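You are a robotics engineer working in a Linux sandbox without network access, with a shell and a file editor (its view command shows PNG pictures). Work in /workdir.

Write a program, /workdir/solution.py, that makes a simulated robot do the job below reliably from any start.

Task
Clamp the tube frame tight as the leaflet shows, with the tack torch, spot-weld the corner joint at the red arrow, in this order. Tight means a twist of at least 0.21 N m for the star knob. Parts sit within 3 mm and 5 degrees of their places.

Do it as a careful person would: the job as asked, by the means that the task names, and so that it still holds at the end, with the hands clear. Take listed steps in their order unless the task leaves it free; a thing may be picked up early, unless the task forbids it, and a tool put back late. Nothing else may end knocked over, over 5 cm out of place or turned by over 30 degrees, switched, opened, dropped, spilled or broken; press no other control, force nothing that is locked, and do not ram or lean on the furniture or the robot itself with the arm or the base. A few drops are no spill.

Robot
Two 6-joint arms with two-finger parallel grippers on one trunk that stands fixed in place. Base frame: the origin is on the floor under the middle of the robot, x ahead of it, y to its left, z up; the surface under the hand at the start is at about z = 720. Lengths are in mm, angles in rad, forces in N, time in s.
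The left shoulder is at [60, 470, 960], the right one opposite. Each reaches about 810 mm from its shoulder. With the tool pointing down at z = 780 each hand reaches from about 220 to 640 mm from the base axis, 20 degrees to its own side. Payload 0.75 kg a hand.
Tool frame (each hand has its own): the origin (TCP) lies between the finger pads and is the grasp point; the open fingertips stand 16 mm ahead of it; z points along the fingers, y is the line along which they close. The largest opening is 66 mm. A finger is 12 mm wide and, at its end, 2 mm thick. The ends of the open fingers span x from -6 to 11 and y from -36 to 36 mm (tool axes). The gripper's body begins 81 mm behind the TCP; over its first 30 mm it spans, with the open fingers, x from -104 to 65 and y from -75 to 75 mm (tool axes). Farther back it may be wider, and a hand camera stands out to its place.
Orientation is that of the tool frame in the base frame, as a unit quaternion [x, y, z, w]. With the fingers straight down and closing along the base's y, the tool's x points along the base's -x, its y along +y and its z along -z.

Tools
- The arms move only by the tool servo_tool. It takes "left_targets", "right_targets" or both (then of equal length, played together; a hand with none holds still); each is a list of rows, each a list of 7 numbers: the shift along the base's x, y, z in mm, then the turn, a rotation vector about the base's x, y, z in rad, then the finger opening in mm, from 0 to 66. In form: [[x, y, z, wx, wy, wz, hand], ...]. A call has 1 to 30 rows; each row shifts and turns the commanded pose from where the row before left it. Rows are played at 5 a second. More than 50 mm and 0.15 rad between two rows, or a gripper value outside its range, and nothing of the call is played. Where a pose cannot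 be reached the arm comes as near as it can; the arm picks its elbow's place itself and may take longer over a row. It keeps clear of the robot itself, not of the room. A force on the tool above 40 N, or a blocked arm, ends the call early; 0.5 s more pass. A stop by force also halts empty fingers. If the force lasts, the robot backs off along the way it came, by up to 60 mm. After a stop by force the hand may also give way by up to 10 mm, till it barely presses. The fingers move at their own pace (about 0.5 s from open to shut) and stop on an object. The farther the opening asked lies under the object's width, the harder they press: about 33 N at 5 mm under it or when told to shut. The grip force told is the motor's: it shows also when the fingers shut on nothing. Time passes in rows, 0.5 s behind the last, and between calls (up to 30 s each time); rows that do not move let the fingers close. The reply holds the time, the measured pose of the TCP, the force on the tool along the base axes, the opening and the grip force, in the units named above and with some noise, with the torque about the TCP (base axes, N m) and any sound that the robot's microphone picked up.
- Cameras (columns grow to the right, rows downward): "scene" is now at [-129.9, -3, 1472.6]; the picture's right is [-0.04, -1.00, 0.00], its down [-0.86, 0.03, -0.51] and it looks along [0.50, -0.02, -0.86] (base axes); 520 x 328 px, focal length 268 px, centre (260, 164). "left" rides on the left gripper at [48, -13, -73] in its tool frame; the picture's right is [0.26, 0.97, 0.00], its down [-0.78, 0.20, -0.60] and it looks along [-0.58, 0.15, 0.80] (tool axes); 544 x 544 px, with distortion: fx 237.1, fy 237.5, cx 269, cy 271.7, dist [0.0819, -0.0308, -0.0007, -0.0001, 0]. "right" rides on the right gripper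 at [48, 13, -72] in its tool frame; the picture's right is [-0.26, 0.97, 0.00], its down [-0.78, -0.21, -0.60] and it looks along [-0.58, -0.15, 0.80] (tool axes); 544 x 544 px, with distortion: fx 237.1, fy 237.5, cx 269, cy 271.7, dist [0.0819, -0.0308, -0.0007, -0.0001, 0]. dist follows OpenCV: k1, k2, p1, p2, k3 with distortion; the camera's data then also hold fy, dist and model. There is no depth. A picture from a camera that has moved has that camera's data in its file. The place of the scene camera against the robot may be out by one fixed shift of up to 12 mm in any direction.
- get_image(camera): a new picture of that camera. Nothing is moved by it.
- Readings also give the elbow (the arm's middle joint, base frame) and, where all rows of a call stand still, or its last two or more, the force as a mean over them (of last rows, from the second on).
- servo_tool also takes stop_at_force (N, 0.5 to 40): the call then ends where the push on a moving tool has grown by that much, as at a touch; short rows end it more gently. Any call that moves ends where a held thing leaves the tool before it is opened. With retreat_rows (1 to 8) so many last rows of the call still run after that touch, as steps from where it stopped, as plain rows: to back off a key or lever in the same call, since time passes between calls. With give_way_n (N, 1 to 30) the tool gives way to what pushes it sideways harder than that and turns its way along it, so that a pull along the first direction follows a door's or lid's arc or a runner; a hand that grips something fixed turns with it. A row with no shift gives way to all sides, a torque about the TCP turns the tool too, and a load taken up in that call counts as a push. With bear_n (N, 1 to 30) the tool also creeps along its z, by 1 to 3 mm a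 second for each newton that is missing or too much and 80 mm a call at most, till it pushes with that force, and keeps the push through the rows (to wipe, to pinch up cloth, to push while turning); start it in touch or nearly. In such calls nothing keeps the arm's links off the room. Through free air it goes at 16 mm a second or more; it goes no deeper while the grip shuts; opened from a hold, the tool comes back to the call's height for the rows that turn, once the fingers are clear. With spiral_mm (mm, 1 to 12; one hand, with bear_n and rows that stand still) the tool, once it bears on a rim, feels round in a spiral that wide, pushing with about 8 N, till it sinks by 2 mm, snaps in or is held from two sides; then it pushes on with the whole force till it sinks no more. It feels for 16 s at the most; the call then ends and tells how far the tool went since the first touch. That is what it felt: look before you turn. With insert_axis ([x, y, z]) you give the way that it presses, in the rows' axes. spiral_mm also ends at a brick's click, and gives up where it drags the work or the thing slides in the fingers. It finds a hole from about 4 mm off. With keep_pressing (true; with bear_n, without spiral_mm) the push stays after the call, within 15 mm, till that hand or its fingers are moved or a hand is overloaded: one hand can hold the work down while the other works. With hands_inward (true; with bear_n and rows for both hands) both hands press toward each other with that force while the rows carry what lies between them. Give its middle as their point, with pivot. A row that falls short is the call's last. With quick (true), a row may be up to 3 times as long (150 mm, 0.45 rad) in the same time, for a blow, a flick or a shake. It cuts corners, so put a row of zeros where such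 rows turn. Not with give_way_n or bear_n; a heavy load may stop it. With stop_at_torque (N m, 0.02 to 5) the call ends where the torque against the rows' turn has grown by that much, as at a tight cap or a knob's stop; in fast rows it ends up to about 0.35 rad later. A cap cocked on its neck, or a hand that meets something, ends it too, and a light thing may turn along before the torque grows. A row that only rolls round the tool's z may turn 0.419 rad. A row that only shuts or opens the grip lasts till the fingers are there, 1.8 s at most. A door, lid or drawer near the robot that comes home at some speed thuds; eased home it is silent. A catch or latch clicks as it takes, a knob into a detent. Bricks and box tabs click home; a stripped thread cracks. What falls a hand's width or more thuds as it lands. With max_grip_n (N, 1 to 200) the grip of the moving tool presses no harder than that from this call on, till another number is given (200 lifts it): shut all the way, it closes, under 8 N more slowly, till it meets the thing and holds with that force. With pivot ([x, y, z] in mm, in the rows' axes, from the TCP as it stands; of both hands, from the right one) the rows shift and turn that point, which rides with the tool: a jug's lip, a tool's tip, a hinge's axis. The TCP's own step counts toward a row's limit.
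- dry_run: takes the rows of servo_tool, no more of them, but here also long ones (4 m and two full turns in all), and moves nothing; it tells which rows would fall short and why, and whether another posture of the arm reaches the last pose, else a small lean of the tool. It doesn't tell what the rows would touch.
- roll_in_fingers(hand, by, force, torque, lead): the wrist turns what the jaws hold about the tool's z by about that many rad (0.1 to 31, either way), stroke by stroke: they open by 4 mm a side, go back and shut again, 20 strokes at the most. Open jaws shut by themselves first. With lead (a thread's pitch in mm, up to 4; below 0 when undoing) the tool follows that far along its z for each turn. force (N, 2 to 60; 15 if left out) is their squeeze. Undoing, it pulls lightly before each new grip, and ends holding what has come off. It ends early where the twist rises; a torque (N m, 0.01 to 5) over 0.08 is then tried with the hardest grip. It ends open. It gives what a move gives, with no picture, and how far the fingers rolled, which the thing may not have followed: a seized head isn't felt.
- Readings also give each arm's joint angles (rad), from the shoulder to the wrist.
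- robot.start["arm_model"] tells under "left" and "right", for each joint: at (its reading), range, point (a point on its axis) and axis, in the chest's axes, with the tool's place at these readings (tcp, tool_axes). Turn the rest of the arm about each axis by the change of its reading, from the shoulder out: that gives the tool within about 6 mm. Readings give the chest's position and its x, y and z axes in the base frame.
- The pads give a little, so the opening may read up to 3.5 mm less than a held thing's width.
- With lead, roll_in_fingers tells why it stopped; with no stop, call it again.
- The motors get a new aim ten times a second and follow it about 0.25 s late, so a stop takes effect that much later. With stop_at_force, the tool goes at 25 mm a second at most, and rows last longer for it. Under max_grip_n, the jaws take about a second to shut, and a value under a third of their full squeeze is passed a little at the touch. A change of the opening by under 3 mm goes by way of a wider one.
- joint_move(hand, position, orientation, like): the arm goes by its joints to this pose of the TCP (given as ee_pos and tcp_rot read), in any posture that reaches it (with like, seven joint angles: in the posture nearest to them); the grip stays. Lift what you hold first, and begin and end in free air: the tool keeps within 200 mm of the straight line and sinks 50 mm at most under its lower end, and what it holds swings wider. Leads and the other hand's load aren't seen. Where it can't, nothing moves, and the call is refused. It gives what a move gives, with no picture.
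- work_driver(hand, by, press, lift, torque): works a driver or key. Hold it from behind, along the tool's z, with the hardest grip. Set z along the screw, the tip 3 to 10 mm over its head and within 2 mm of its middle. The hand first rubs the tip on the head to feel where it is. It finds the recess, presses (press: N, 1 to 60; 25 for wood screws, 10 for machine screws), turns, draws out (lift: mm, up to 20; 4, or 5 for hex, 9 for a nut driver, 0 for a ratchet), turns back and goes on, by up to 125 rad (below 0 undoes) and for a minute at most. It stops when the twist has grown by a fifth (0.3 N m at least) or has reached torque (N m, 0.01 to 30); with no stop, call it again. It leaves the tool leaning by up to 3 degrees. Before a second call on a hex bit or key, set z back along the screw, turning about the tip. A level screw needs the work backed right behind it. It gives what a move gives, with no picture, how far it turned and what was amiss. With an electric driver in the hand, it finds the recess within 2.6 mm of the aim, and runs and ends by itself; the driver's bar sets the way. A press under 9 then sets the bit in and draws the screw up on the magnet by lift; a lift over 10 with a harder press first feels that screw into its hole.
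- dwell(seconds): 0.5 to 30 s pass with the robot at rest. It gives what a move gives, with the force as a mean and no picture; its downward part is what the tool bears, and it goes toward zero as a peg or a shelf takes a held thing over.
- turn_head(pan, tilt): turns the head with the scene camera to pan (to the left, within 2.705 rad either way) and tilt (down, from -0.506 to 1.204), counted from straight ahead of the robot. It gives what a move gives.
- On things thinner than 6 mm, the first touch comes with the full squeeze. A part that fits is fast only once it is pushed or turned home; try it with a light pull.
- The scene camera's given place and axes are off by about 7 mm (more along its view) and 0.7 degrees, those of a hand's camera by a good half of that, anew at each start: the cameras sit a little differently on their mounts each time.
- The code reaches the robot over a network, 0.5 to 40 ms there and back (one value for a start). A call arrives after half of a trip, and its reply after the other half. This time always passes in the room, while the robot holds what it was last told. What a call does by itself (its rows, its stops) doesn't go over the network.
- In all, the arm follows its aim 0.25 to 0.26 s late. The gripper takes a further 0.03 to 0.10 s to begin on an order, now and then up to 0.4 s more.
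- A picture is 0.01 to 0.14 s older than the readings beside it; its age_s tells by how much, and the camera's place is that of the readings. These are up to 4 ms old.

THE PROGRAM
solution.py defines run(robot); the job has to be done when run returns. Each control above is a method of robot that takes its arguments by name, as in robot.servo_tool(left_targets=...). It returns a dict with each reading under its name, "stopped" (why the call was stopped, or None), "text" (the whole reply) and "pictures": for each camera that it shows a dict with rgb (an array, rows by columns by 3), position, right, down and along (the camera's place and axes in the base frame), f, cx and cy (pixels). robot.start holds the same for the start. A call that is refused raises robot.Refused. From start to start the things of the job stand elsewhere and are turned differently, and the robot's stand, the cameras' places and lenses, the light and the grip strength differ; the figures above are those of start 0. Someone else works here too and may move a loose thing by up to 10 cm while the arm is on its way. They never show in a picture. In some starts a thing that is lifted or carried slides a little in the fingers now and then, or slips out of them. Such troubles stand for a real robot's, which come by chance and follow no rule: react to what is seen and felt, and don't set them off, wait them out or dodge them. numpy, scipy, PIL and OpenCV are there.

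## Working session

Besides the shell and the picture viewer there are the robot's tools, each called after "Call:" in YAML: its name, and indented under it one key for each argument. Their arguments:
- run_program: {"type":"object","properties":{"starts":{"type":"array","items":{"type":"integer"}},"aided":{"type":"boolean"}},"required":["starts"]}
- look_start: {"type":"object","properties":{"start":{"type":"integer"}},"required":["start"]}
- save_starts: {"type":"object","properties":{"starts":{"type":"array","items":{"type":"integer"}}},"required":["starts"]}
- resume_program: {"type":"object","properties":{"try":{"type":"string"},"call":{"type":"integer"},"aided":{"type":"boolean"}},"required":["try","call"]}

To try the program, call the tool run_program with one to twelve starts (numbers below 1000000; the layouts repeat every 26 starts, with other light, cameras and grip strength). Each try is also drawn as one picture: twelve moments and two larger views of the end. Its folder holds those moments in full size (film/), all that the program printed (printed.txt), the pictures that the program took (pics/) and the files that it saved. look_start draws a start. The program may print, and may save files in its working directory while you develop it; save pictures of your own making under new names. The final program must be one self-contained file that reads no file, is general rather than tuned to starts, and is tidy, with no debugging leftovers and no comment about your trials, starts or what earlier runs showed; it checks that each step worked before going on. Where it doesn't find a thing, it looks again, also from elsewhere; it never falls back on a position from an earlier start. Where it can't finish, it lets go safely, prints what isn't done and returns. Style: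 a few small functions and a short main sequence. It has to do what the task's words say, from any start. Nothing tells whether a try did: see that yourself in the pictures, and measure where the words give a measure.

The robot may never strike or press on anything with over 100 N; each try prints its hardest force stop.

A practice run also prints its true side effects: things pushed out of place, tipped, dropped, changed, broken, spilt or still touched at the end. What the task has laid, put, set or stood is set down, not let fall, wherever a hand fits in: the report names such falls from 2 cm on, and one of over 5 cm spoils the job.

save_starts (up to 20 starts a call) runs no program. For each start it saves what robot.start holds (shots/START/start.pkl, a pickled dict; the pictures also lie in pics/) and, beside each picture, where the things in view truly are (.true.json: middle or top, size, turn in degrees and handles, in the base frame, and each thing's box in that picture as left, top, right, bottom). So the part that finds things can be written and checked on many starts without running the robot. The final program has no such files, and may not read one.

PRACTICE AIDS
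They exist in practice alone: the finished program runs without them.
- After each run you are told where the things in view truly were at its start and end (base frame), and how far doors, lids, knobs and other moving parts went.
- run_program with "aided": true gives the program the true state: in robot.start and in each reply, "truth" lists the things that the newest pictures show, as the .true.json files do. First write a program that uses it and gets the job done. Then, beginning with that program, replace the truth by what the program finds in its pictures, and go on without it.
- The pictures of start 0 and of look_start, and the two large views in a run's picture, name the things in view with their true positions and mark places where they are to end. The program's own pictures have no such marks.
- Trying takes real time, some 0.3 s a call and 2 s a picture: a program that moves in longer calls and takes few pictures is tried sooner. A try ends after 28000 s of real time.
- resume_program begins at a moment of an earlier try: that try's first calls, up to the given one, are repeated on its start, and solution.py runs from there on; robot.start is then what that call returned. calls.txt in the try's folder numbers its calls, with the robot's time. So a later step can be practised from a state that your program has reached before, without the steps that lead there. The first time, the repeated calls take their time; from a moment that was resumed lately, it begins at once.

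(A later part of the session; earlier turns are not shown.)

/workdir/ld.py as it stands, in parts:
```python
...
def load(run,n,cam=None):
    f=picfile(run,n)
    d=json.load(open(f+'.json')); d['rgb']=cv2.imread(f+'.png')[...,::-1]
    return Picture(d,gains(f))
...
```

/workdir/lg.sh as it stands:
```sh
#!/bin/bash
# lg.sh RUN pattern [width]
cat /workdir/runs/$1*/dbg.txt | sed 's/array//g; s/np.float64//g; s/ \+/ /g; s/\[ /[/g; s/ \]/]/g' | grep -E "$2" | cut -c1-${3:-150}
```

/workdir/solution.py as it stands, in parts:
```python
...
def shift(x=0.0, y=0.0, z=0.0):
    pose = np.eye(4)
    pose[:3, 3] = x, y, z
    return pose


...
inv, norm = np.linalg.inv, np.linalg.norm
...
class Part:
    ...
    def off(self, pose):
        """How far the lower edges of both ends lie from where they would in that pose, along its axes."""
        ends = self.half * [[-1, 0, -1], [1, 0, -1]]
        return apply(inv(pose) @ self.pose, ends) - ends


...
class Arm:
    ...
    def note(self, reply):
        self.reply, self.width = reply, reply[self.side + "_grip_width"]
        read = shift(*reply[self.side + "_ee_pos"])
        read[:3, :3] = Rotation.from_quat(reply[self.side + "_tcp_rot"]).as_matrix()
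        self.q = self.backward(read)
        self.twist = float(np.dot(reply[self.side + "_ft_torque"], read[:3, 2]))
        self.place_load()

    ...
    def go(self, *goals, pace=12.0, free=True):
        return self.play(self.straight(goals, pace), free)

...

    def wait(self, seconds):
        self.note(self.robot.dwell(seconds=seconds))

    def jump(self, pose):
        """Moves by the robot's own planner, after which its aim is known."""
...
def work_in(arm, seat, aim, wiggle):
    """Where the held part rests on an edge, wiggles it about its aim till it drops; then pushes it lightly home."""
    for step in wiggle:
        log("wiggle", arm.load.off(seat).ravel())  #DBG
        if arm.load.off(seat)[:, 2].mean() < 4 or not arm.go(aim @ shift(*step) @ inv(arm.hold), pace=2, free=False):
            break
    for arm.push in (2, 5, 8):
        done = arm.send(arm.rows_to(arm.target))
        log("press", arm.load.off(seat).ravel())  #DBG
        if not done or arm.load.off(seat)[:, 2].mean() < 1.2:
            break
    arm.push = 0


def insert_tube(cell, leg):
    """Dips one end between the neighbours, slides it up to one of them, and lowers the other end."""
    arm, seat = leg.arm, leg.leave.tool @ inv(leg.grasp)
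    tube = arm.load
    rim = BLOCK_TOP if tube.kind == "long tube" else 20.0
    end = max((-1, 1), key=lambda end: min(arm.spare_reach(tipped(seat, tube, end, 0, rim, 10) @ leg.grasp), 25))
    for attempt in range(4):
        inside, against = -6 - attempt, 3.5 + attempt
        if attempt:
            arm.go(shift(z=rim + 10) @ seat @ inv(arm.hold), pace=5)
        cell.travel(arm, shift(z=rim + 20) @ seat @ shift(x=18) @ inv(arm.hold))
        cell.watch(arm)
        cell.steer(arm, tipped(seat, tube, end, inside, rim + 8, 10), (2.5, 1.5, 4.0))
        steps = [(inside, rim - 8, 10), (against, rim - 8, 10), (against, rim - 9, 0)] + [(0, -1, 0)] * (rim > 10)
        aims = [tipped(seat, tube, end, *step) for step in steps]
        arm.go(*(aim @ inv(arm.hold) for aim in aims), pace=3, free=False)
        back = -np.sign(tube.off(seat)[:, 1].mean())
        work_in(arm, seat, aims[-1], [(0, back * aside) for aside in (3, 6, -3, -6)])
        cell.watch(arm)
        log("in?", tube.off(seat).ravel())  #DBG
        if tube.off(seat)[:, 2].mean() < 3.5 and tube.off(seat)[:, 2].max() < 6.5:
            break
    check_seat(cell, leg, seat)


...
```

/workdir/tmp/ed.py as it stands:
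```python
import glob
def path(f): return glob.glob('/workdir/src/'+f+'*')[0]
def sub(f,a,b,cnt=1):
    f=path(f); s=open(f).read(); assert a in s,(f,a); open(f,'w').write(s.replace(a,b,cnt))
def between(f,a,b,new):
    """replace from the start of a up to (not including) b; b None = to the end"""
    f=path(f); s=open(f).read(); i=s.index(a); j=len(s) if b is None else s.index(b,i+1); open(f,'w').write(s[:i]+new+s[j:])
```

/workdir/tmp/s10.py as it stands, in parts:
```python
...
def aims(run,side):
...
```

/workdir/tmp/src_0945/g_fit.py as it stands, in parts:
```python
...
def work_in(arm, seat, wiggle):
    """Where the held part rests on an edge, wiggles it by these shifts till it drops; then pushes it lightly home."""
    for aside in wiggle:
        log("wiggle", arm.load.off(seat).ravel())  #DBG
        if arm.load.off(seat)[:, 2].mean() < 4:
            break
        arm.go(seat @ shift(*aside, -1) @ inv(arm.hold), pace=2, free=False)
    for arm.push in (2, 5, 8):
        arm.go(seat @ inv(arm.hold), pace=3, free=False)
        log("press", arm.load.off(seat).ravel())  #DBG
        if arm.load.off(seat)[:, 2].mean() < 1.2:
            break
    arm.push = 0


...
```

```bash
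cd /workdir && f(){ echo "== $1 $2"; ./lg.sh 069_start$1 '.' 170 | awk -v n=$2 '{c=substr($1,2)+0; if (c>=n-'$3' && c<=n+'$4') print}' | grep -v '^ *$' | head -14; }; f 507 503 8 25; f 511 226 8 25; f 407 426 3 3; f 501 142 3 3; f 502 230 3 3; f 427 57 3 3; ./lg.sh 069 'route' 120 | awk '{ if ($NF<3) print }' | head -20
```

```text
== 507 503
[497 803s] refind star knob [0.84 0.81 0.81 0.81 0.81 0.81 0.81 0.81 0.81 -0.06 -0.06 -0.06 -0.06 -0.06 -0.06 -0.06 -0.06] (24, 24, 0, 0) [0.51 0.16 0. 0. -0. -0.] T-err 
[497 803s] take ((0.2), ([0., 0., 28.]), None)
[499 805s] refind star knob [0.84 0.81 0.81 0.81 0.81 0.81 0.81 0.81 0.81 -0.06 -0.06 -0.06 -0.06 -0.06 -0.06 -0.06 -0.06] (24, 24, 0, 0) [-0.1 -0.07 -0. -0. -0. 0.] T-er
[503 809s] AGAIN the fingers did not get down to the star knob
[503 809s] route [(37.35408477190845), (0, 0, 30)] 2.8 [12. 28.] 14
[505 813s] survey [('tac', 63, -420, 90, 0), ('sta', -154, -289, -2, 0), ('sta', -43, -325, -2, 0)]
[505 813s] LEG star knob [0. 100.] from [-154. -289. -2.] right s 0.0 lean -10.0 cost [8.48 0.23 0.51] [-58. -50. 30.]
[507 819s] refind star knob [0.84 0.81 0.81 0.81 0.81 0.81 0.81 0.81 0.81 -0.06 -0.06 -0.06 -0.06 -0.06 -0.06 -0.06 -0.06] (24, 24, 0, 0) [0.17 0.16 0. 0. 0. -0.] T-err [
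[507 819s] take ((0.2), ([0., 0., 28.]), None)
[509 821s] refind star knob [0.84 0.81 0.81 0.81 0.81 0.81 0.81 0.81 0.81 -0.06 -0.06 -0.06 -0.06 -0.06 -0.06 -0.06 -0.06] (24, 24, 0, 0) [-0.23 -0.09 -0. 0. 0. 0.] T-err
[512 824s] gripped 31.2 [-3.06 -0.46 -1.48] 27.7
[514 826s] watch 0 1 0.84 (24, 24, 0, 0) [0.05 0.4 -0.01 -0. -0. -0.] T-err [0.28 0.59 0.44] yaw -33.0 tilt 0/0.2
[514 826s] route [(37.581432229312554), (0, 0, 30)] 2.8 [12. 26.] 14
[516 832s] watch 0 1 0.84 (24, 24, 0, 0) [0.11 0. -0.02 -0. -0.09 0.] T-err [0.58 -0.79 -0.94] yaw -33.1 tilt 1/0.3
== 511 226
[218 371s] refind cross tube [0.61 0.93 0.44 0.88 0.19] (81, 78, 22, 4) [2.99 -0.26 0. -0. 0. -0.03] T-err [-3.76 -0.16 0.] yaw 0.3 tilt 0/0.0
[226 380s] AGAIN the fingers did not get down to the cross tube
[228 384s] survey [('tac', 61, -420, 90, 0), ('cla', 102, 489, -7, 165), ('cro', 120, 386, -2, 0), ('cro', 152, 342, -2, 173), ('sho', -93, -330, -2, 4), ('sho', 27, -277
[228 384s] LEG cross tube [0. -50.] from [152. 342. -2.] left s -20.0 lean 24.0 cost [16.92 1.09 2.97] [-58. 50. 17.8]
[230 392s] refind cross tube [0.75 0.71 0.44 0.35 0.41] (162, 124, 24, 8) [1.47 1.95 -0. 0. -0. 0.] T-err [-0.71 -0.55 -0.] yaw 0.4 tilt 0/0.0
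[230 392s] take ((0.6), ([0., 0., 28.]), None)
[232 394s] refind cross tube [0.7 0.92 0.44 0.87 0.6] (108, 106, 19, 9) [2.59 0.06 0. -0. 0. -0.06] T-err [-3.3 -0.31 -0.] yaw 0.3 tilt 0/0.0
[235 398s] gripped 19.2 [-0.21 0.11 0.05] 28.3
[237 399s] watch 2 1 0.48 (59, 53, 14, 6) [-3.53 -1.47 2.51 0. 0.81 0.05] T-err [-7.98 -1.15 2.93] yaw 0.1 tilt 0/1.2
[239 405s] watch 0 1 0.88 (59, 56, 8, 5) [-0.04 -0. -0.26 0. 0.08 0.] T-err [-0.86 7.2 2.11] yaw -0.2 tilt 1/0.5
[241 406s] watch 0 1 0.95 (59, 56, 8, 6) [0.06 -0. -0.38 0. -0.01 0.] T-err [-1.56 6.43 1.77] yaw -0.2 tilt 1/0.0
[241 406s] steer [-0.43 0.7 -0.01 -0.43 0.2 -0.04]
[242 408s] down [2.06 0.05 2.27 2.06 -0.31 3.47]
[245 412s] LEG cross tube [0. -50.] from [-58. 50. 18.] right s -20.0 lean 0.0 cost [4.1 2.24 1.19] True
== 407 426
[424 704s] refind short tube [1. 0.97 0.97 -0.06 0.94] (81, 81, 16, 16) [-0.09 2.7 -0. -0. 0. 0.6] T-err [-0.06 0.39 -0.] yaw 0.3 tilt 0/0.0
[424 704s] take ((0.2), ([0., 0., 28.]), None)
[426 706s] refind short tube [0. -0.03 -0.03 -0.06 -0.06] (81, 81, 16, 16) [-0. 0. 0. -0. -0. 0.] T-err [31.94 79.39 0.] yaw 8.3 tilt 0/0.0
[426 706s] AGAIN the short tube is not where it was
== 501 142
[140 272s] refind cross tube [0.99 0.96 0.97 0.64 0.94] (162, 162, 24, 24) [1.36 -0.6 -0. -0. -0. -0.11] T-err [-0.97 1.06 -0.] yaw 0.3 tilt 0/0.0
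[140 272s] take ((0.1), ([0., 0., 28.]), None)
[142 275s] refind cross tube [0. -0.03 -0.03 -0.06 -0.06] (162, 162, 24, 24) [0. -0. 0. 0. 0. 0.] T-err [-6.97 -56.94 0.] yaw 0.3 tilt 0/0.0
[142 275s] AGAIN the cross tube is not where it was
== 502 230
[228 377s] refind short tube [1. 0.97 0.97 0.41 0.29] (54, 50, 24, 6) [-2.01 0.71 -0. -0. 0. -0.46] T-err [-1.03 -0.22 -0.] yaw 0.2 tilt 0/0.0
[228 377s] take ((0.2), ([0., 0., 28.]), None)
[230 379s] refind short tube [0. -0.03 -0.03 -0.06 -0.06] (54, 50, 24, 6) [-0. -0. 0. 0. -0. -0.] T-err [-51.03 -34.22 0.] yaw -1.8 tilt 0/0.0
[230 379s] AGAIN the short tube is not where it was
== 427 57
[55 112s] refind long tube [1. 0.97 0.97 0.94 0.94] (270, 270, 8, 8) [1.87 1.24 -0. -0. 0. -0.29] T-err [-0.86 0.49 -0.] yaw -0.1 tilt 0/0.0
[55 112s] take ((0.1), ([0., 0., 28.]), None)
[57 114s] refind long tube [0.54 0.53 0.49 -0.06 0.46] (163, 85, 8, 8) [-3.94 -2.32 0. 0. -0. 0.] T-err [100.12 -1.27 -0.] yaw -0.1 tilt 0/0.0
[57 114s] AGAIN the long tube is not where it was
[478 747s] route [(57.112843535033335), (0, 0, 30)] 2.8 [-1. 18.] -1
```

```bash
cd /workdir && f(){ echo "== $1 $2"; ./lg.sh 069_start$1 'steer|wiggle|press|in\?|check|cut|LEG' 90 | awk -v n=$2 '{c=substr($1,2)+0; if (c>=n-'$3' && c<=n+'$4') print}' | head -34; }; f 313 290 1 25; f 427 285 0 14; f 427 394 4 24; ./lg.sh 069_start313 'LEG' 120 | sed -n 9,12p;  ./lg.sh 069_start427 'LEG' 120 | sed -n 9,16p
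```

```text
== 313 290
[289 473s] wiggle [-3.89 2.91 19.94 -3.91 2.6 18.14]
[290 475s] wiggle [-4.52 8.82 20.3 -4.54 8.94 18.71]
[292 476s] press [-4.23 12.34 20.13 -4.25 12.11 18.32]
[293 477s] press [-3.65 13. 19.07 -3.67 12.81 17.52]
[294 478s] press [-3.59 13.14 18.84 -3.61 12.99 17.18]
[295 478s] in? [-4.69 14.08 19.04 -4.71 13.98 17.46]
[302 487s] steer [3.91 2.42 -0.19 3.9 2.27 1.25]
[303 488s] steer [-1.8 1.11 3.76 -1.8 1.8 3.43]
[304 490s] steer [-0.03 -0.92 0.05 -0.03 -0.54 -0.39]
[305 496s] wiggle [0.13 0. 2.95 0.13 -0.1 2.69]
[306 497s] press [0.17 0.16 2.78 0.17 0.03 2.62]
[307 497s] press [0.24 0.06 2.74 0.24 -0.07 2.8]
[308 498s] press [0.15 0. 2.62 0.15 -0.02 2.71]
[309 498s] in? [-1.31 1.05 2.05 -1.31 0.92 1.95]
== 427 285
[291 467s] steer [0.53 -0.77 0.84 0.53 -0.8 1.87]
[292 473s] wiggle [1.87 0.98 0.21 1.87 0.7 0.26]
[293 473s] press [1.8 1.24 0.17 1.8 1.07 0.32]
[294 473s] in? [0.01 0.41 0.06 0.01 0.55 0.21]
== 427 394
[392 614s] steer [-2.07 -1.56 -0.07 -2.07 -1.03 -0.23]
[393 616s] steer [0.63 -0.29 -0.22 0.63 -0.06 -0.45]
[394 622s] cut short right stopped in row 26 (right hand): the force on the tool passed it
[394 622s] wiggle [0.44 3.04 5.81 0.44 2.43 6.07]
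[395 624s] wiggle [0.02 5.83 11.88 0.02 5.66 11.32]
[396 625s] wiggle [-0.31 4.19 12.99 -0.32 3.78 11.75]
[397 627s] wiggle [-0.37 8.97 13.66 -0.37 9.02 12.79]
[399 628s] press [-0.26 11.98 13.57 -0.26 12.01 12.7]
[400 629s] press [-0.02 12.24 12.3 -0.02 12.28 11.54]
[401 630s] press [0.29 12.56 10.7 0.28 12.39 9.94]
[402 630s] in? [-0.49 11.55 10.94 -0.5 11.53 9.37]
[409 638s] steer [-0.17 -0.04 1.76 -0.17 -0.09 1.89]
[410 644s] wiggle [0.78 0.62 -0.17 0.78 0.21 -0.05]
[411 645s] press [0.78 0.82 -0.27 0.78 0.41 -0.15]
[412 645s] in? [-0.13 -0.05 -0.41 -0.13 -0.35 -0.42]
[252 404s] LEG short tube [35. 100.] from [208. -124. -2.] right s 0.0 lean -36.0 cost [7.69 0.48 3.87] True
[316 506s] LEG short tube [-35. 100.] from [12. -255. -2.] right s 12.0 lean -20.0 cost [3.29 0.12 2.21] True
[353 560s] LEG short tube [35. -100.] from [-90. -255. -2.] right s 12.0 lean -20.0 cost [3.15 0.13 2.06] True
[408 637s] LEG short tube [-35. -100.] from [-79. -325. -2.] right s 12.0 lean -10.0 cost [3.84 0.28 3.3] True
[258 407s] LEG short tube [35. 100.] from [196. -95. -2.] right s 0.0 lean -36.0 cost [9.43 1.22 4.87] True
[301 481s] LEG short tube [-35. 100.] from [1. -236. -2.] right s 12.0 lean -20.0 cost [3.29 0.09 2.23] True
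[324 515s] LEG short tube [35. -100.] from [175. -208. -2.] right s 12.0 lean -20.0 cost [3.41 0.4 2.05] True
[355 556s] LEG short tube [-35. -100.] from [-104. -239. -2.] right s 12.0 lean -20.0 cost [2.99 0.17 1.87] True
[379 594s] LEG short tube [35. 0.] from [2. -296. -2.] right s 0.0 lean -10.0 cost [1.81 0.11 1.61] True
[419 653s] LEG short tube [-35. 0.] from [-108. -352. -2.] right s -12.0 lean 0.0 cost [1.66 0.21 1.19] True
[449 698s] LEG clamp bar [0. 0.] from [56. 487. -7.] left s 0.0 lean -10.0 cost [4.01 0.75 1.18] True
[476 733s] LEG star knob [0. 100.] from [1. -367. -2.] right s 0.0 lean 24.0 cost [8.91 1.31 4.68] True
```

```bash
cd /workdir/tmp && cat > e9.py <<'EOF'
from ed import *
sub('g_fit','''        if arm.load.off(seat)[:, 2].mean() < 4 or not arm.go(aim @ shift(*step) @ inv(arm.hold), pace=2, free=False):
            break
''','''        if arm.load.off(seat)[:, 2].mean() < 4:
            break
        if not arm.go(aim @ shift(*step) @ inv(arm.hold), pace=2, free=False):
            return
''')
sub('g_fit','''        arm.go(*(aim @ inv(arm.hold) for aim in aims), pace=3, free=False)
        back = -np.sign(tube.off(seat)[:, 1].mean())
        work_in(arm, seat, aims[-1], [(0, back * aside) for aside in (3, 6, -3, -6)])
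''','''        if arm.go(*(aim @ inv(arm.hold) for aim in aims), pace=3, free=False):
            back = -np.sign(tube.off(seat)[:, 1].mean())
            work_in(arm, seat, aims[-1], [(0, back * aside) for aside in (3, 6, -3, -6)])
''')
EOF
python3 e9.py; cd ..; python3 build.py --final; cat build.py; sed -n 1,345p solution.py; awk 'length>128' solution.py | wc -l; grep -n -i -E 'dbg|log\(|truth|open\(|pickle|start [0-9]|run [0-9]' solution.py
```

```text
1922 lines
import sys,glob,re
final='--final' in sys.argv
extra=[a for a in sys.argv[1:] if not a.startswith('--')]
src=''.join(open(f).read() for f in sorted(glob.glob('/workdir/src/*.py')))
if final: src=''.join(l for l in src.splitlines(True) if '#DBG' not in l)
open('/workdir/lib.py','w').write(src)
for e in extra: src+='\n\n'+open(e).read()
compile(src,'solution.py','exec')
open('/workdir/solution.py','w').write(src)
print(len(src.splitlines()),'lines')
"""Builds the tube frame in its jig, clamps it and tacks the marked corner.

Lengths are in mm. The world frame is the jig's: its origin is the middle of the
plate's top, x points away from the robot, y to the left and z up. Each arm is
calibrated against the jig's blue blocks through its own hand camera.
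"""
import itertools

import cv2
import numpy as np
from scipy.optimize import least_squares
from scipy.spatial.transform import Rotation

BENCH_HEIGHT, TABLE = 720.0, -12.0
DEG = np.pi / 180
DOWN = np.diag([-1.0, 1.0, -1.0, 1.0])


class Failed(Exception):
    """A step that could not be done."""


class Again(Failed):
    """Something is not as expected: look, and try the step again."""


# ---------------------------------------------------------------- poses

def shift(x=0.0, y=0.0, z=0.0):
    pose = np.eye(4)
    pose[:3, 3] = x, y, z
    return pose


def twist(v):
    """Pose of a shift v[:3] and a rotation vector v[3:]; also of a stack of them."""
    v = np.array(v, float)
    pose = np.zeros(v.shape[:-1] + (4, 4))
    pose[..., :3, :3] = Rotation.from_rotvec(v[..., 3:]).as_matrix()
    pose[..., :3, 3] = v[..., :3]
    pose[..., 3, 3] = 1
    return pose


def untwist(pose):
    return np.r_[pose[:3, 3], Rotation.from_matrix(pose[:3, :3]).as_rotvec()]


def turn(axis, angle):
    pose, i, j = np.eye(4), (axis + 1) % 3, (axis + 2) % 3
    pose[i, i] = pose[j, j] = np.cos(angle)
    pose[j, i], pose[i, j] = np.sin(angle), -np.sin(angle)
    return pose


def rx(angle):
    return turn(0, angle)


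def ry(angle):
    return turn(1, angle)


def rz(angle):
    return turn(2, angle)


def flat(x, y, z, yaw=0.0):
    return shift(x, y, z) @ rz(yaw)


def frame(origin, *axes):
    pose = shift(*origin)
    pose[:3, :3] = Rotation.from_matrix(np.array(axes).T).as_matrix()
    return pose


def apply(pose, points):
    """Points carried by a pose; a stack of poses gives a stack of point sets."""
    moved = np.asarray(points, float) @ np.swapaxes(pose[..., :3, :3], -1, -2)
    return moved + (pose[:3, 3] if pose.ndim == 2 else pose[:, None, :3, 3])


def yaw_of(pose):
    return np.arctan2(pose[1, 0], pose[0, 0])


def wrap(angle, period=2 * np.pi):
    return (angle + period / 2) % period - period / 2


def circle(count):
    angles = np.arange(count) * 2 * np.pi / count
    return np.stack([np.cos(angles), np.sin(angles)], 1)


def grid(*axes):
    return np.stack(np.meshgrid(*axes, indexing="ij"), -1).reshape(-1, len(axes)).astype(float)


def span(x0, x1, y0, y1, z0, z1):
    """The box between these bounds: its pose and half size."""
    return shift((x0 + x1) / 2, (y0 + y1) / 2, (z0 + z1) / 2), np.array([x1 - x0, y1 - y0, z1 - z0]) / 2


def carried(pose, boxes):
    return [(pose @ inner, half) for inner, half in boxes]


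inv, norm = np.linalg.inv, np.linalg.norm


# ---------------------------------------------------------------- pictures

BENCH_TINT = np.array([1.11, 1.0, 0.885])


def white_balance(data):
    """The gains that take a camera's colour cast off the dark bench in the middle of its picture."""
    rgb = cv2.blur(data["rgb"].astype(np.float32), (5, 5))[90:-70, 90:-90].reshape(-1, 3) + 0.1
    dark = rgb[abs(rgb.mean(1) - 68) < 43]
    return BENCH_TINT / np.median(dark / dark.mean(1, keepdims=True), 0)


class Picture:
    """A picture with its lens. `read` is the camera's pose as the robot reads it,
    `pose` the best estimate of it in the world, `hidden` what the fingers cover."""

    def __init__(self, data, gains):
        self.rgb = (data["rgb"] * gains).astype(np.float32)
        self.grey = self.rgb.mean(2)
        self.read = frame(*(data[key] for key in ("position", "right", "down", "along")))
        self.focal = np.array([data["f"], data.get("fy", data["f"])])
        self.centre = np.array([data["cx"], data["cy"]])
        self.lens = data.get("dist", np.zeros(5))
        self.pose = self.read
        self.hidden = np.zeros(self.grey.shape, np.float32)

    def distort(self, xy):
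        k1, k2, p1, p2, k3 = self.lens
        x, y = xy[..., 0], xy[..., 1]
        r2 = np.minimum(x * x + y * y, 3.0)
        gain = 1 + r2 * (k1 + r2 * (k2 + r2 * k3))
        return np.stack([x * gain + 2 * p1 * x * y + p2 * (r2 + 2 * x * x),
                         y * gain + p1 * (r2 + 2 * y * y) + 2 * p2 * x * y], -1)

    def pixels(self, points):
        """Pixels of points given in the camera's frame."""
        xy = np.clip(points[..., :2] / np.maximum(points[..., 2:], 0.1), -4, 4)
        return self.distort(xy) * self.focal + self.centre

    def project(self, points):
        return self.pixels(apply(inv(self.pose), points))

    def rays(self, pixels):
        """World directions in which pixels look."""
        xy = seen = (np.asarray(pixels, float) - self.centre) / self.focal
        for _ in range(10):
            xy = xy + seen - self.distort(xy)
        rays = np.concatenate([xy, np.ones_like(xy[..., :1])], -1) @ self.pose[:3, :3].T
        return rays / norm(rays, axis=-1, keepdims=True)

    def on_plane(self, pixels, z):
        rays = self.rays(pixels)
        return self.pose[:3, 3] + rays * (z - self.pose[2, 3]) / np.minimum(rays[..., 2:], -1e-3)

    def shows(self, pixels):
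        return sample(self.hidden, pixels, outside=1.0) < 0.01

    def blueness(self):
        red, _, blue = cv2.split(cv2.GaussianBlur(self.rgb, (0, 0), 0.6))
        return (blue - red) / (blue + red + 12)


def sample(image, pixels, outside=0.0):
    """Values of an image at any array of pixels."""
    at = np.asarray(pixels, np.float32).reshape(-1, 2)
    padded = np.resize(at, (len(at) // 1000 + 1, 1000, 2)) if len(at) else np.zeros((1, 1, 2), np.float32)
    values = cv2.remap(image, padded, None, cv2.INTER_LINEAR, borderValue=(outside,) * 3)
    return values.reshape(-1, *image.shape[2:])[:len(at)].reshape(np.shape(pixels)[:-1] + image.shape[2:])


def blobs(mask, least):
    """Pixel coordinates of each connected patch of at least that many pixels."""
    count, labels, stats, _ = cv2.connectedComponentsWithStats(mask.astype(np.uint8), connectivity=4)
    return [np.argwhere(labels == i)[:, ::-1] for i in range(1, count) if stats[i, cv2.CC_STAT_AREA] >= least]


def outline(corners, spacing, margin=1.5):
    """Samples along a level, counter-clockwise polygon: point, direction, outward normal."""
    corners, rows = np.array(corners, float), []
    for a, b in zip(corners, np.roll(corners, -1, 0)):
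        length = norm(b - a)
        along = (b - a) / length
        for s in np.linspace(margin, length - margin, max(int(length / spacing) + 1, 8 if length > 18 else 3)):
            rows.append([a + s * along, along, np.cross(along, [0, 0, 1])])
    return np.array(rows)


def rectangle(x0, x1, y0, y1, z):
    return [(x0, y0, z), (x1, y0, z), (x1, y1, z), (x0, y1, z)]


def edge_pixels(pic, view, edges):
    """Pixels and outward pixel normals of edge samples; `view` is their frame seen from the camera."""
    at = pic.pixels(apply(view, edges[:, 0]))
    along = pic.pixels(apply(view, edges[:, 0] + 0.1 * edges[:, 1])) - at
    out = pic.pixels(apply(view, edges[:, 0] + 0.1 * edges[:, 2])) - at
    normal = along[..., ::-1] * [1, -1] / (norm(along, axis=-1, keepdims=True) + 1e-9)
    return at, normal * np.sign((normal * out).sum(-1, keepdims=True))


def find_steps(field, at, normal, reach):
    """Place and height of the field's best rise within `reach` pixels along each normal."""
    offsets = np.arange(-reach - 1, reach + 1.01, 0.25)
    profile = sample(field, at[:, None] + offsets[:, None] * normal[:, None])
    rise, offsets = profile[:, 6:] - profile[:, :-6], offsets[3:-3]
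    best = np.argmax((rise * (1 - 0.4 * (offsets / reach) ** 2))[:, 1:-1], 1) + 1
    near = abs(np.arange(len(offsets)) - best[:, None]) <= 6
    height = (rise * near).max(1)
    weight = np.maximum(rise - 0.6 * height[:, None], 0) * near + 1e-9 * near
    return at + ((weight * offsets).sum(1) / weight.sum(1))[:, None] * normal, height


def solve(errors, x, sigma, scale):
    """Robust least squares with a prior of zero +- sigma; gives the solution and its spread."""
    for _ in range(5):
        error = errors(x)
        slope = np.stack([(errors(x + 0.001 * step) - error) / 0.001 for step in np.diag(sigma)], 1)
        weighted = slope.T / (scale ** 2 + error ** 2) / 4
        spread = inv(weighted @ slope + np.eye(len(x)))
        x = x - sigma * (spread @ (weighted @ error + x / sigma))
    return x, spread * np.outer(sigma, sigma)


def behind(eye, points, boxes):
    """Which points are covered from `eye` by one of the boxes (pose, half size)."""
    covered = np.zeros(len(points), bool)
    for pose, half in boxes:
        start = apply(inv(pose), eye)
        ray = apply(inv(pose), points) - start + 1e-9
        a, b = (-half - start) / ray, (half - start) / ray
        enter, leave = np.minimum(a, b).max(1), np.maximum(a, b).min(1)
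        covered |= (enter < leave) & (leave > 0) & (enter < 1 - 2.5 / norm(ray, axis=1))
    return covered


# ---------------------------------------------------------------- the jig

BLOCK_TOP, BLOCK_WALL, CHAMFER = 7.8, 5.5, 2.3
BLOCKS = [(x0, x1, y - 39.65, y + 39.65)
          for x0, x1 in ((-79.65, -45.35), (-24.65, 24.65), (45.35, 79.65)) for y in (-100, 0, 100)]
BLOCKS += [(*sorted((sx * x0, sx * x1)), *sorted((sy * y0, sy * y1))) for sx in (-1, 1) for sy in (-1, 1)
           for x0, x1, y0, y1 in ((100.35, 113.45, 60.4, 119.6), (60.3, 99.6, 160.35, 173.5))]
BLOCK_CENTRES = np.array([((x0 + x1) / 2, (y0 + y1) / 2, BLOCK_WALL) for x0, x1, y0, y1 in BLOCKS])
BLOCK_AREAS = np.array([(x1 - x0 + 3) * (y1 - y0 + 3) for x0, x1, y0, y1 in BLOCKS])


def block_edges():
    """Samples on the blocks' level edges: point, direction, and the normals of both faces."""
    up, rows = np.array([0, 0, 1.0]), []
    for x0, x1, y0, y1 in BLOCKS:
        for z, inset, faces in ((0, 0, (-9, 0)), (BLOCK_WALL, 0, (0, 1)), (BLOCK_TOP, CHAMFER, (1, 9))):
            for point, along, out in outline(rectangle(x0 + inset, x1 - inset, y0 + inset, y1 - inset, z), 5, 2.5):
                a, b = (np.sign(k) * up if abs(k) > 1 else out + k * up for k in faces)
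                rows.append([point, along, a + b, a, b])
    return np.array(rows)


BLOCK_EDGES = block_edges()


def lay_patches(pic, patches):
    """The middles of patches of pixels on the blocks' level, and which blocks are about as large as each."""
    shapes = [cv2.minAreaRect(pic.on_plane(patch, BLOCK_WALL)[:, :2].astype(np.float32)) for patch in patches]
    areas = np.array([np.prod(shape[1]) + 1 for shape in shapes])
    return np.array([(*shape[0], BLOCK_WALL) for shape in shapes]), abs(np.log(areas[:, None] / BLOCK_AREAS)) < 0.75


def pair_up(centres, alike, limit):
    """For each patch the nearest block of its size, and how near that is: from 1 down to 0 at the limit."""
    gaps = np.where(alike, norm(centres[:, None] - BLOCK_CENTRES, axis=2), 1e3)
    return gaps.argmin(1), np.maximum(1 - (gaps.min(1) / limit) ** 2, 0)


def match_blocks(pic, sigma):
    """Moves the picture's pose so that its blue patches fall on the blocks, if enough of them do."""
    patches = [cv2.convexHull(patch)[:, 0] for patch in blobs(pic.blueness() > 0.12, 12)
               if pic.shows(patch + [[[3, 3]], [[-3, -3]]]).all()]
    if len(patches) < 6:
        return False
    guesses = [(0, pic.pose)]
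    for pic.pose in pic.pose @ twist(grid([0], [0], [0], (0, -1.2, 1.2), (0, -1.2, 1.2), [0]) * sigma):
        centres, alike = lay_patches(pic, patches)
        for (i, j), yaw in itertools.product(np.argwhere(alike), np.arange(-24, 25, 4) * DEG):
            move = shift(*BLOCK_CENTRES[j]) @ rz(yaw) @ shift(*-centres[i])
            guesses.append((pair_up(apply(move, centres), alike, 24)[1].sum(), move @ pic.pose))
    pic.pose = max(guesses, key=lambda guess: guess[0])[1]
    for limit in (24, 15, 10):
        centres, alike = lay_patches(pic, patches)
        block, good = pair_up(centres, alike, limit)
        if (good > 0).sum() < 6:
            return False
        points, targets, start = BLOCK_CENTRES[block[good > 0]], pic.project(centres[good > 0]), pic.pose
        x, _ = solve(lambda x: (pic.pixels(apply(inv(start @ twist(x)), points)) - targets).ravel(),
                     np.zeros(6), sigma, 1.0)
        pic.pose = start @ twist(x)
    return True


def track_jig(pic, sigma, boxes=(), reaches=(8, 4, 2)):
    """Refines the picture's pose on the blocks' outlines. Gives its spread, or None if they don't fit."""
    start, x, blue = pic.pose, np.zeros(6), pic.blueness()
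    if (blue > 0.15).sum() < 100:
        return None
    field = pic.rgb[..., 0] - pic.rgb[..., 2] * np.median((pic.rgb[..., 0] / (pic.rgb[..., 2] + 1))[blue > 0.15])
    eye = start[:3, 3]
    facing = np.einsum("nfk,nk->nf", BLOCK_EDGES[:, 3:], eye - BLOCK_EDGES[:, 0]) > 0
    edges = BLOCK_EDGES[facing[:, 0] != facing[:, 1]]
    blocks = [(shift(*c[:2], 0), np.array([(x1 - x0) / 2 - 1, (y1 - y0) / 2 - 1, BLOCK_WALL + 1]))
              for c, (x0, x1, y0, y1) in zip(BLOCK_CENTRES, BLOCKS)]
    edges = edges[~behind(eye, edges[:, 0], [*((pose, half + 1) for pose, half in boxes), *blocks])]
    for reach in reaches:
        at, normal = edge_pixels(pic, inv(start @ twist(x)), edges)
        found, height = find_steps(field, at, normal, reach)
        shown = pic.shows(at + 3 * normal) & pic.shows(at - 3 * normal)
        use = shown & (height > 5) & (sample(blue, found - 2 * normal) > 0.1) & (sample(blue, found + 2 * normal) < 0.06)
        if use.sum() < 30:
            return None

        def errors(x):
            return ((pic.pixels(apply(inv(start @ twist(x)), edges[use, 0])) - found[use]) * normal[use]).sum(1)

        x, spread = solve(errors, x, sigma, reach / 6)
    share = (abs(errors(x)) < 0.7).sum() / shown.sum()
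    if share < 0.35:
        return None
    pic.pose = start @ twist(x)
    return spread


# ---------------------------------------------------------------- parts

SIZES = {"long tube": (320, 20, 20), "cross tube": (159, 20, 20), "short tube": (79, 20, 20),
         "clamp bar": (320, 25, 10), "star knob": (32, 32, 20),
0
277:    return np.array([(*shape[0], BLOCK_WALL) for shape in shapes]), abs(np.log(areas[:, None] / BLOCK_AREAS)) < 0.75
```

```bash
cd /workdir && python3 - <<'EOF'
import ast,collections,builtins
src=open('solution.py').read(); t=ast.parse(src)
loads=collections.Counter(); stores=set()
for n in ast.walk(t):
    if isinstance(n,ast.Name):
        if isinstance(n.ctx,ast.Load): loads[n.id]+=1
        else: stores.add(n.id)
    elif isinstance(n,ast.Attribute):
        if isinstance(n.ctx,ast.Load): loads[n.attr]+=1
        else: stores.add(n.attr)
    elif isinstance(n,(ast.FunctionDef,ast.ClassDef)): stores.add(n.name)
    elif isinstance(n,ast.arg): stores.add(n.arg)
    elif isinstance(n,ast.alias): stores.add((n.asname or n.name))
    elif isinstance(n,ast.ExceptHandler) and n.name: stores.add(n.name)
print('unused',sorted(s for s in stores if not loads[s]))
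print('undefined',sorted({n.id for n in ast.walk(t) if isinstance(n,ast.Name)}-stores-set(dir(builtins))))
EOF
cp solution.py tmp/final_070.py; cp -r src tmp/src_070
```

```text
unused ['_', '__init__', 'run', 'wait']
undefined []
```

```bash
cd /workdir/tmp && python3 - <<'EOF'
from ed import *
sub('d_arm','''    def wait(self, seconds):
        self.note(self.robot.dwell(seconds=seconds))

''','')
EOF
cd .. && python3 build.py --final && grep -c 'wait' solution.py; cp solution.py tmp/final_070.py; rm -rf tmp/src_070; cp -r src tmp/src_070; tail -60 solution.py
```

```text
1919 lines
0
        raise Again("no bead shows on the joint")


# ---------------------------------------------------------------- the job

SEATS = ([("long tube", flat(x, 0, 10, np.pi / 2)) for x in (-90, 90)]
         + [("cross tube", flat(0, y, 10)) for y in (-150, 150, -50, 50)]
         + [("short tube", flat(x, y, 10, np.pi / 2)) for y in (100, -100, 0) for x in (35, -35)]
         + [("clamp bar", flat(0, 0, 25, np.pi / 2))])


def set_up(cell):
    cell.find_station()
    cell.survey()
    for arm in cell.arms:
        cell.calibrate(arm)
    cell.survey()


def fill_seats(cell, count):
    """Sees to it that the leaflet's first so many parts are in their seats."""
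    for kind, seat in SEATS[:count]:
        cell.bring(kind, seat, insert_bar if kind == "clamp bar" else insert_tube)


def lay_tubes(cell):
    for count in range(1, len(SEATS)):
        cell.persist(fill_seats, count)


def lay_bar(cell):
    cell.survey()
    cell.persist(fill_seats, len(SEATS))


def tighten_knobs(cell):
    for y in (100, -100):
        cell.persist(clamp, flat(0, y, KNOB_STARTED))


def tack_joint(cell):
    cell.persist(weld)


def job(cell):
    steps = [set_up, lay_tubes, lay_bar, tighten_knobs, tack_joint]
    try:
        while steps:
            steps[0](cell)
            steps.pop(0)
    except (Failed, cell.robot.Refused) as trouble:
        print(f"Stopped, as {trouble}. Not done:", ", ".join(step.__name__.replace("_", " ") for step in steps))
    try:
        cell.let_go()
    except (Failed, cell.robot.Refused) as trouble:
        print(f"The hands are not clear, as {trouble}.")


def run(robot):
    job(Cell(robot))
```

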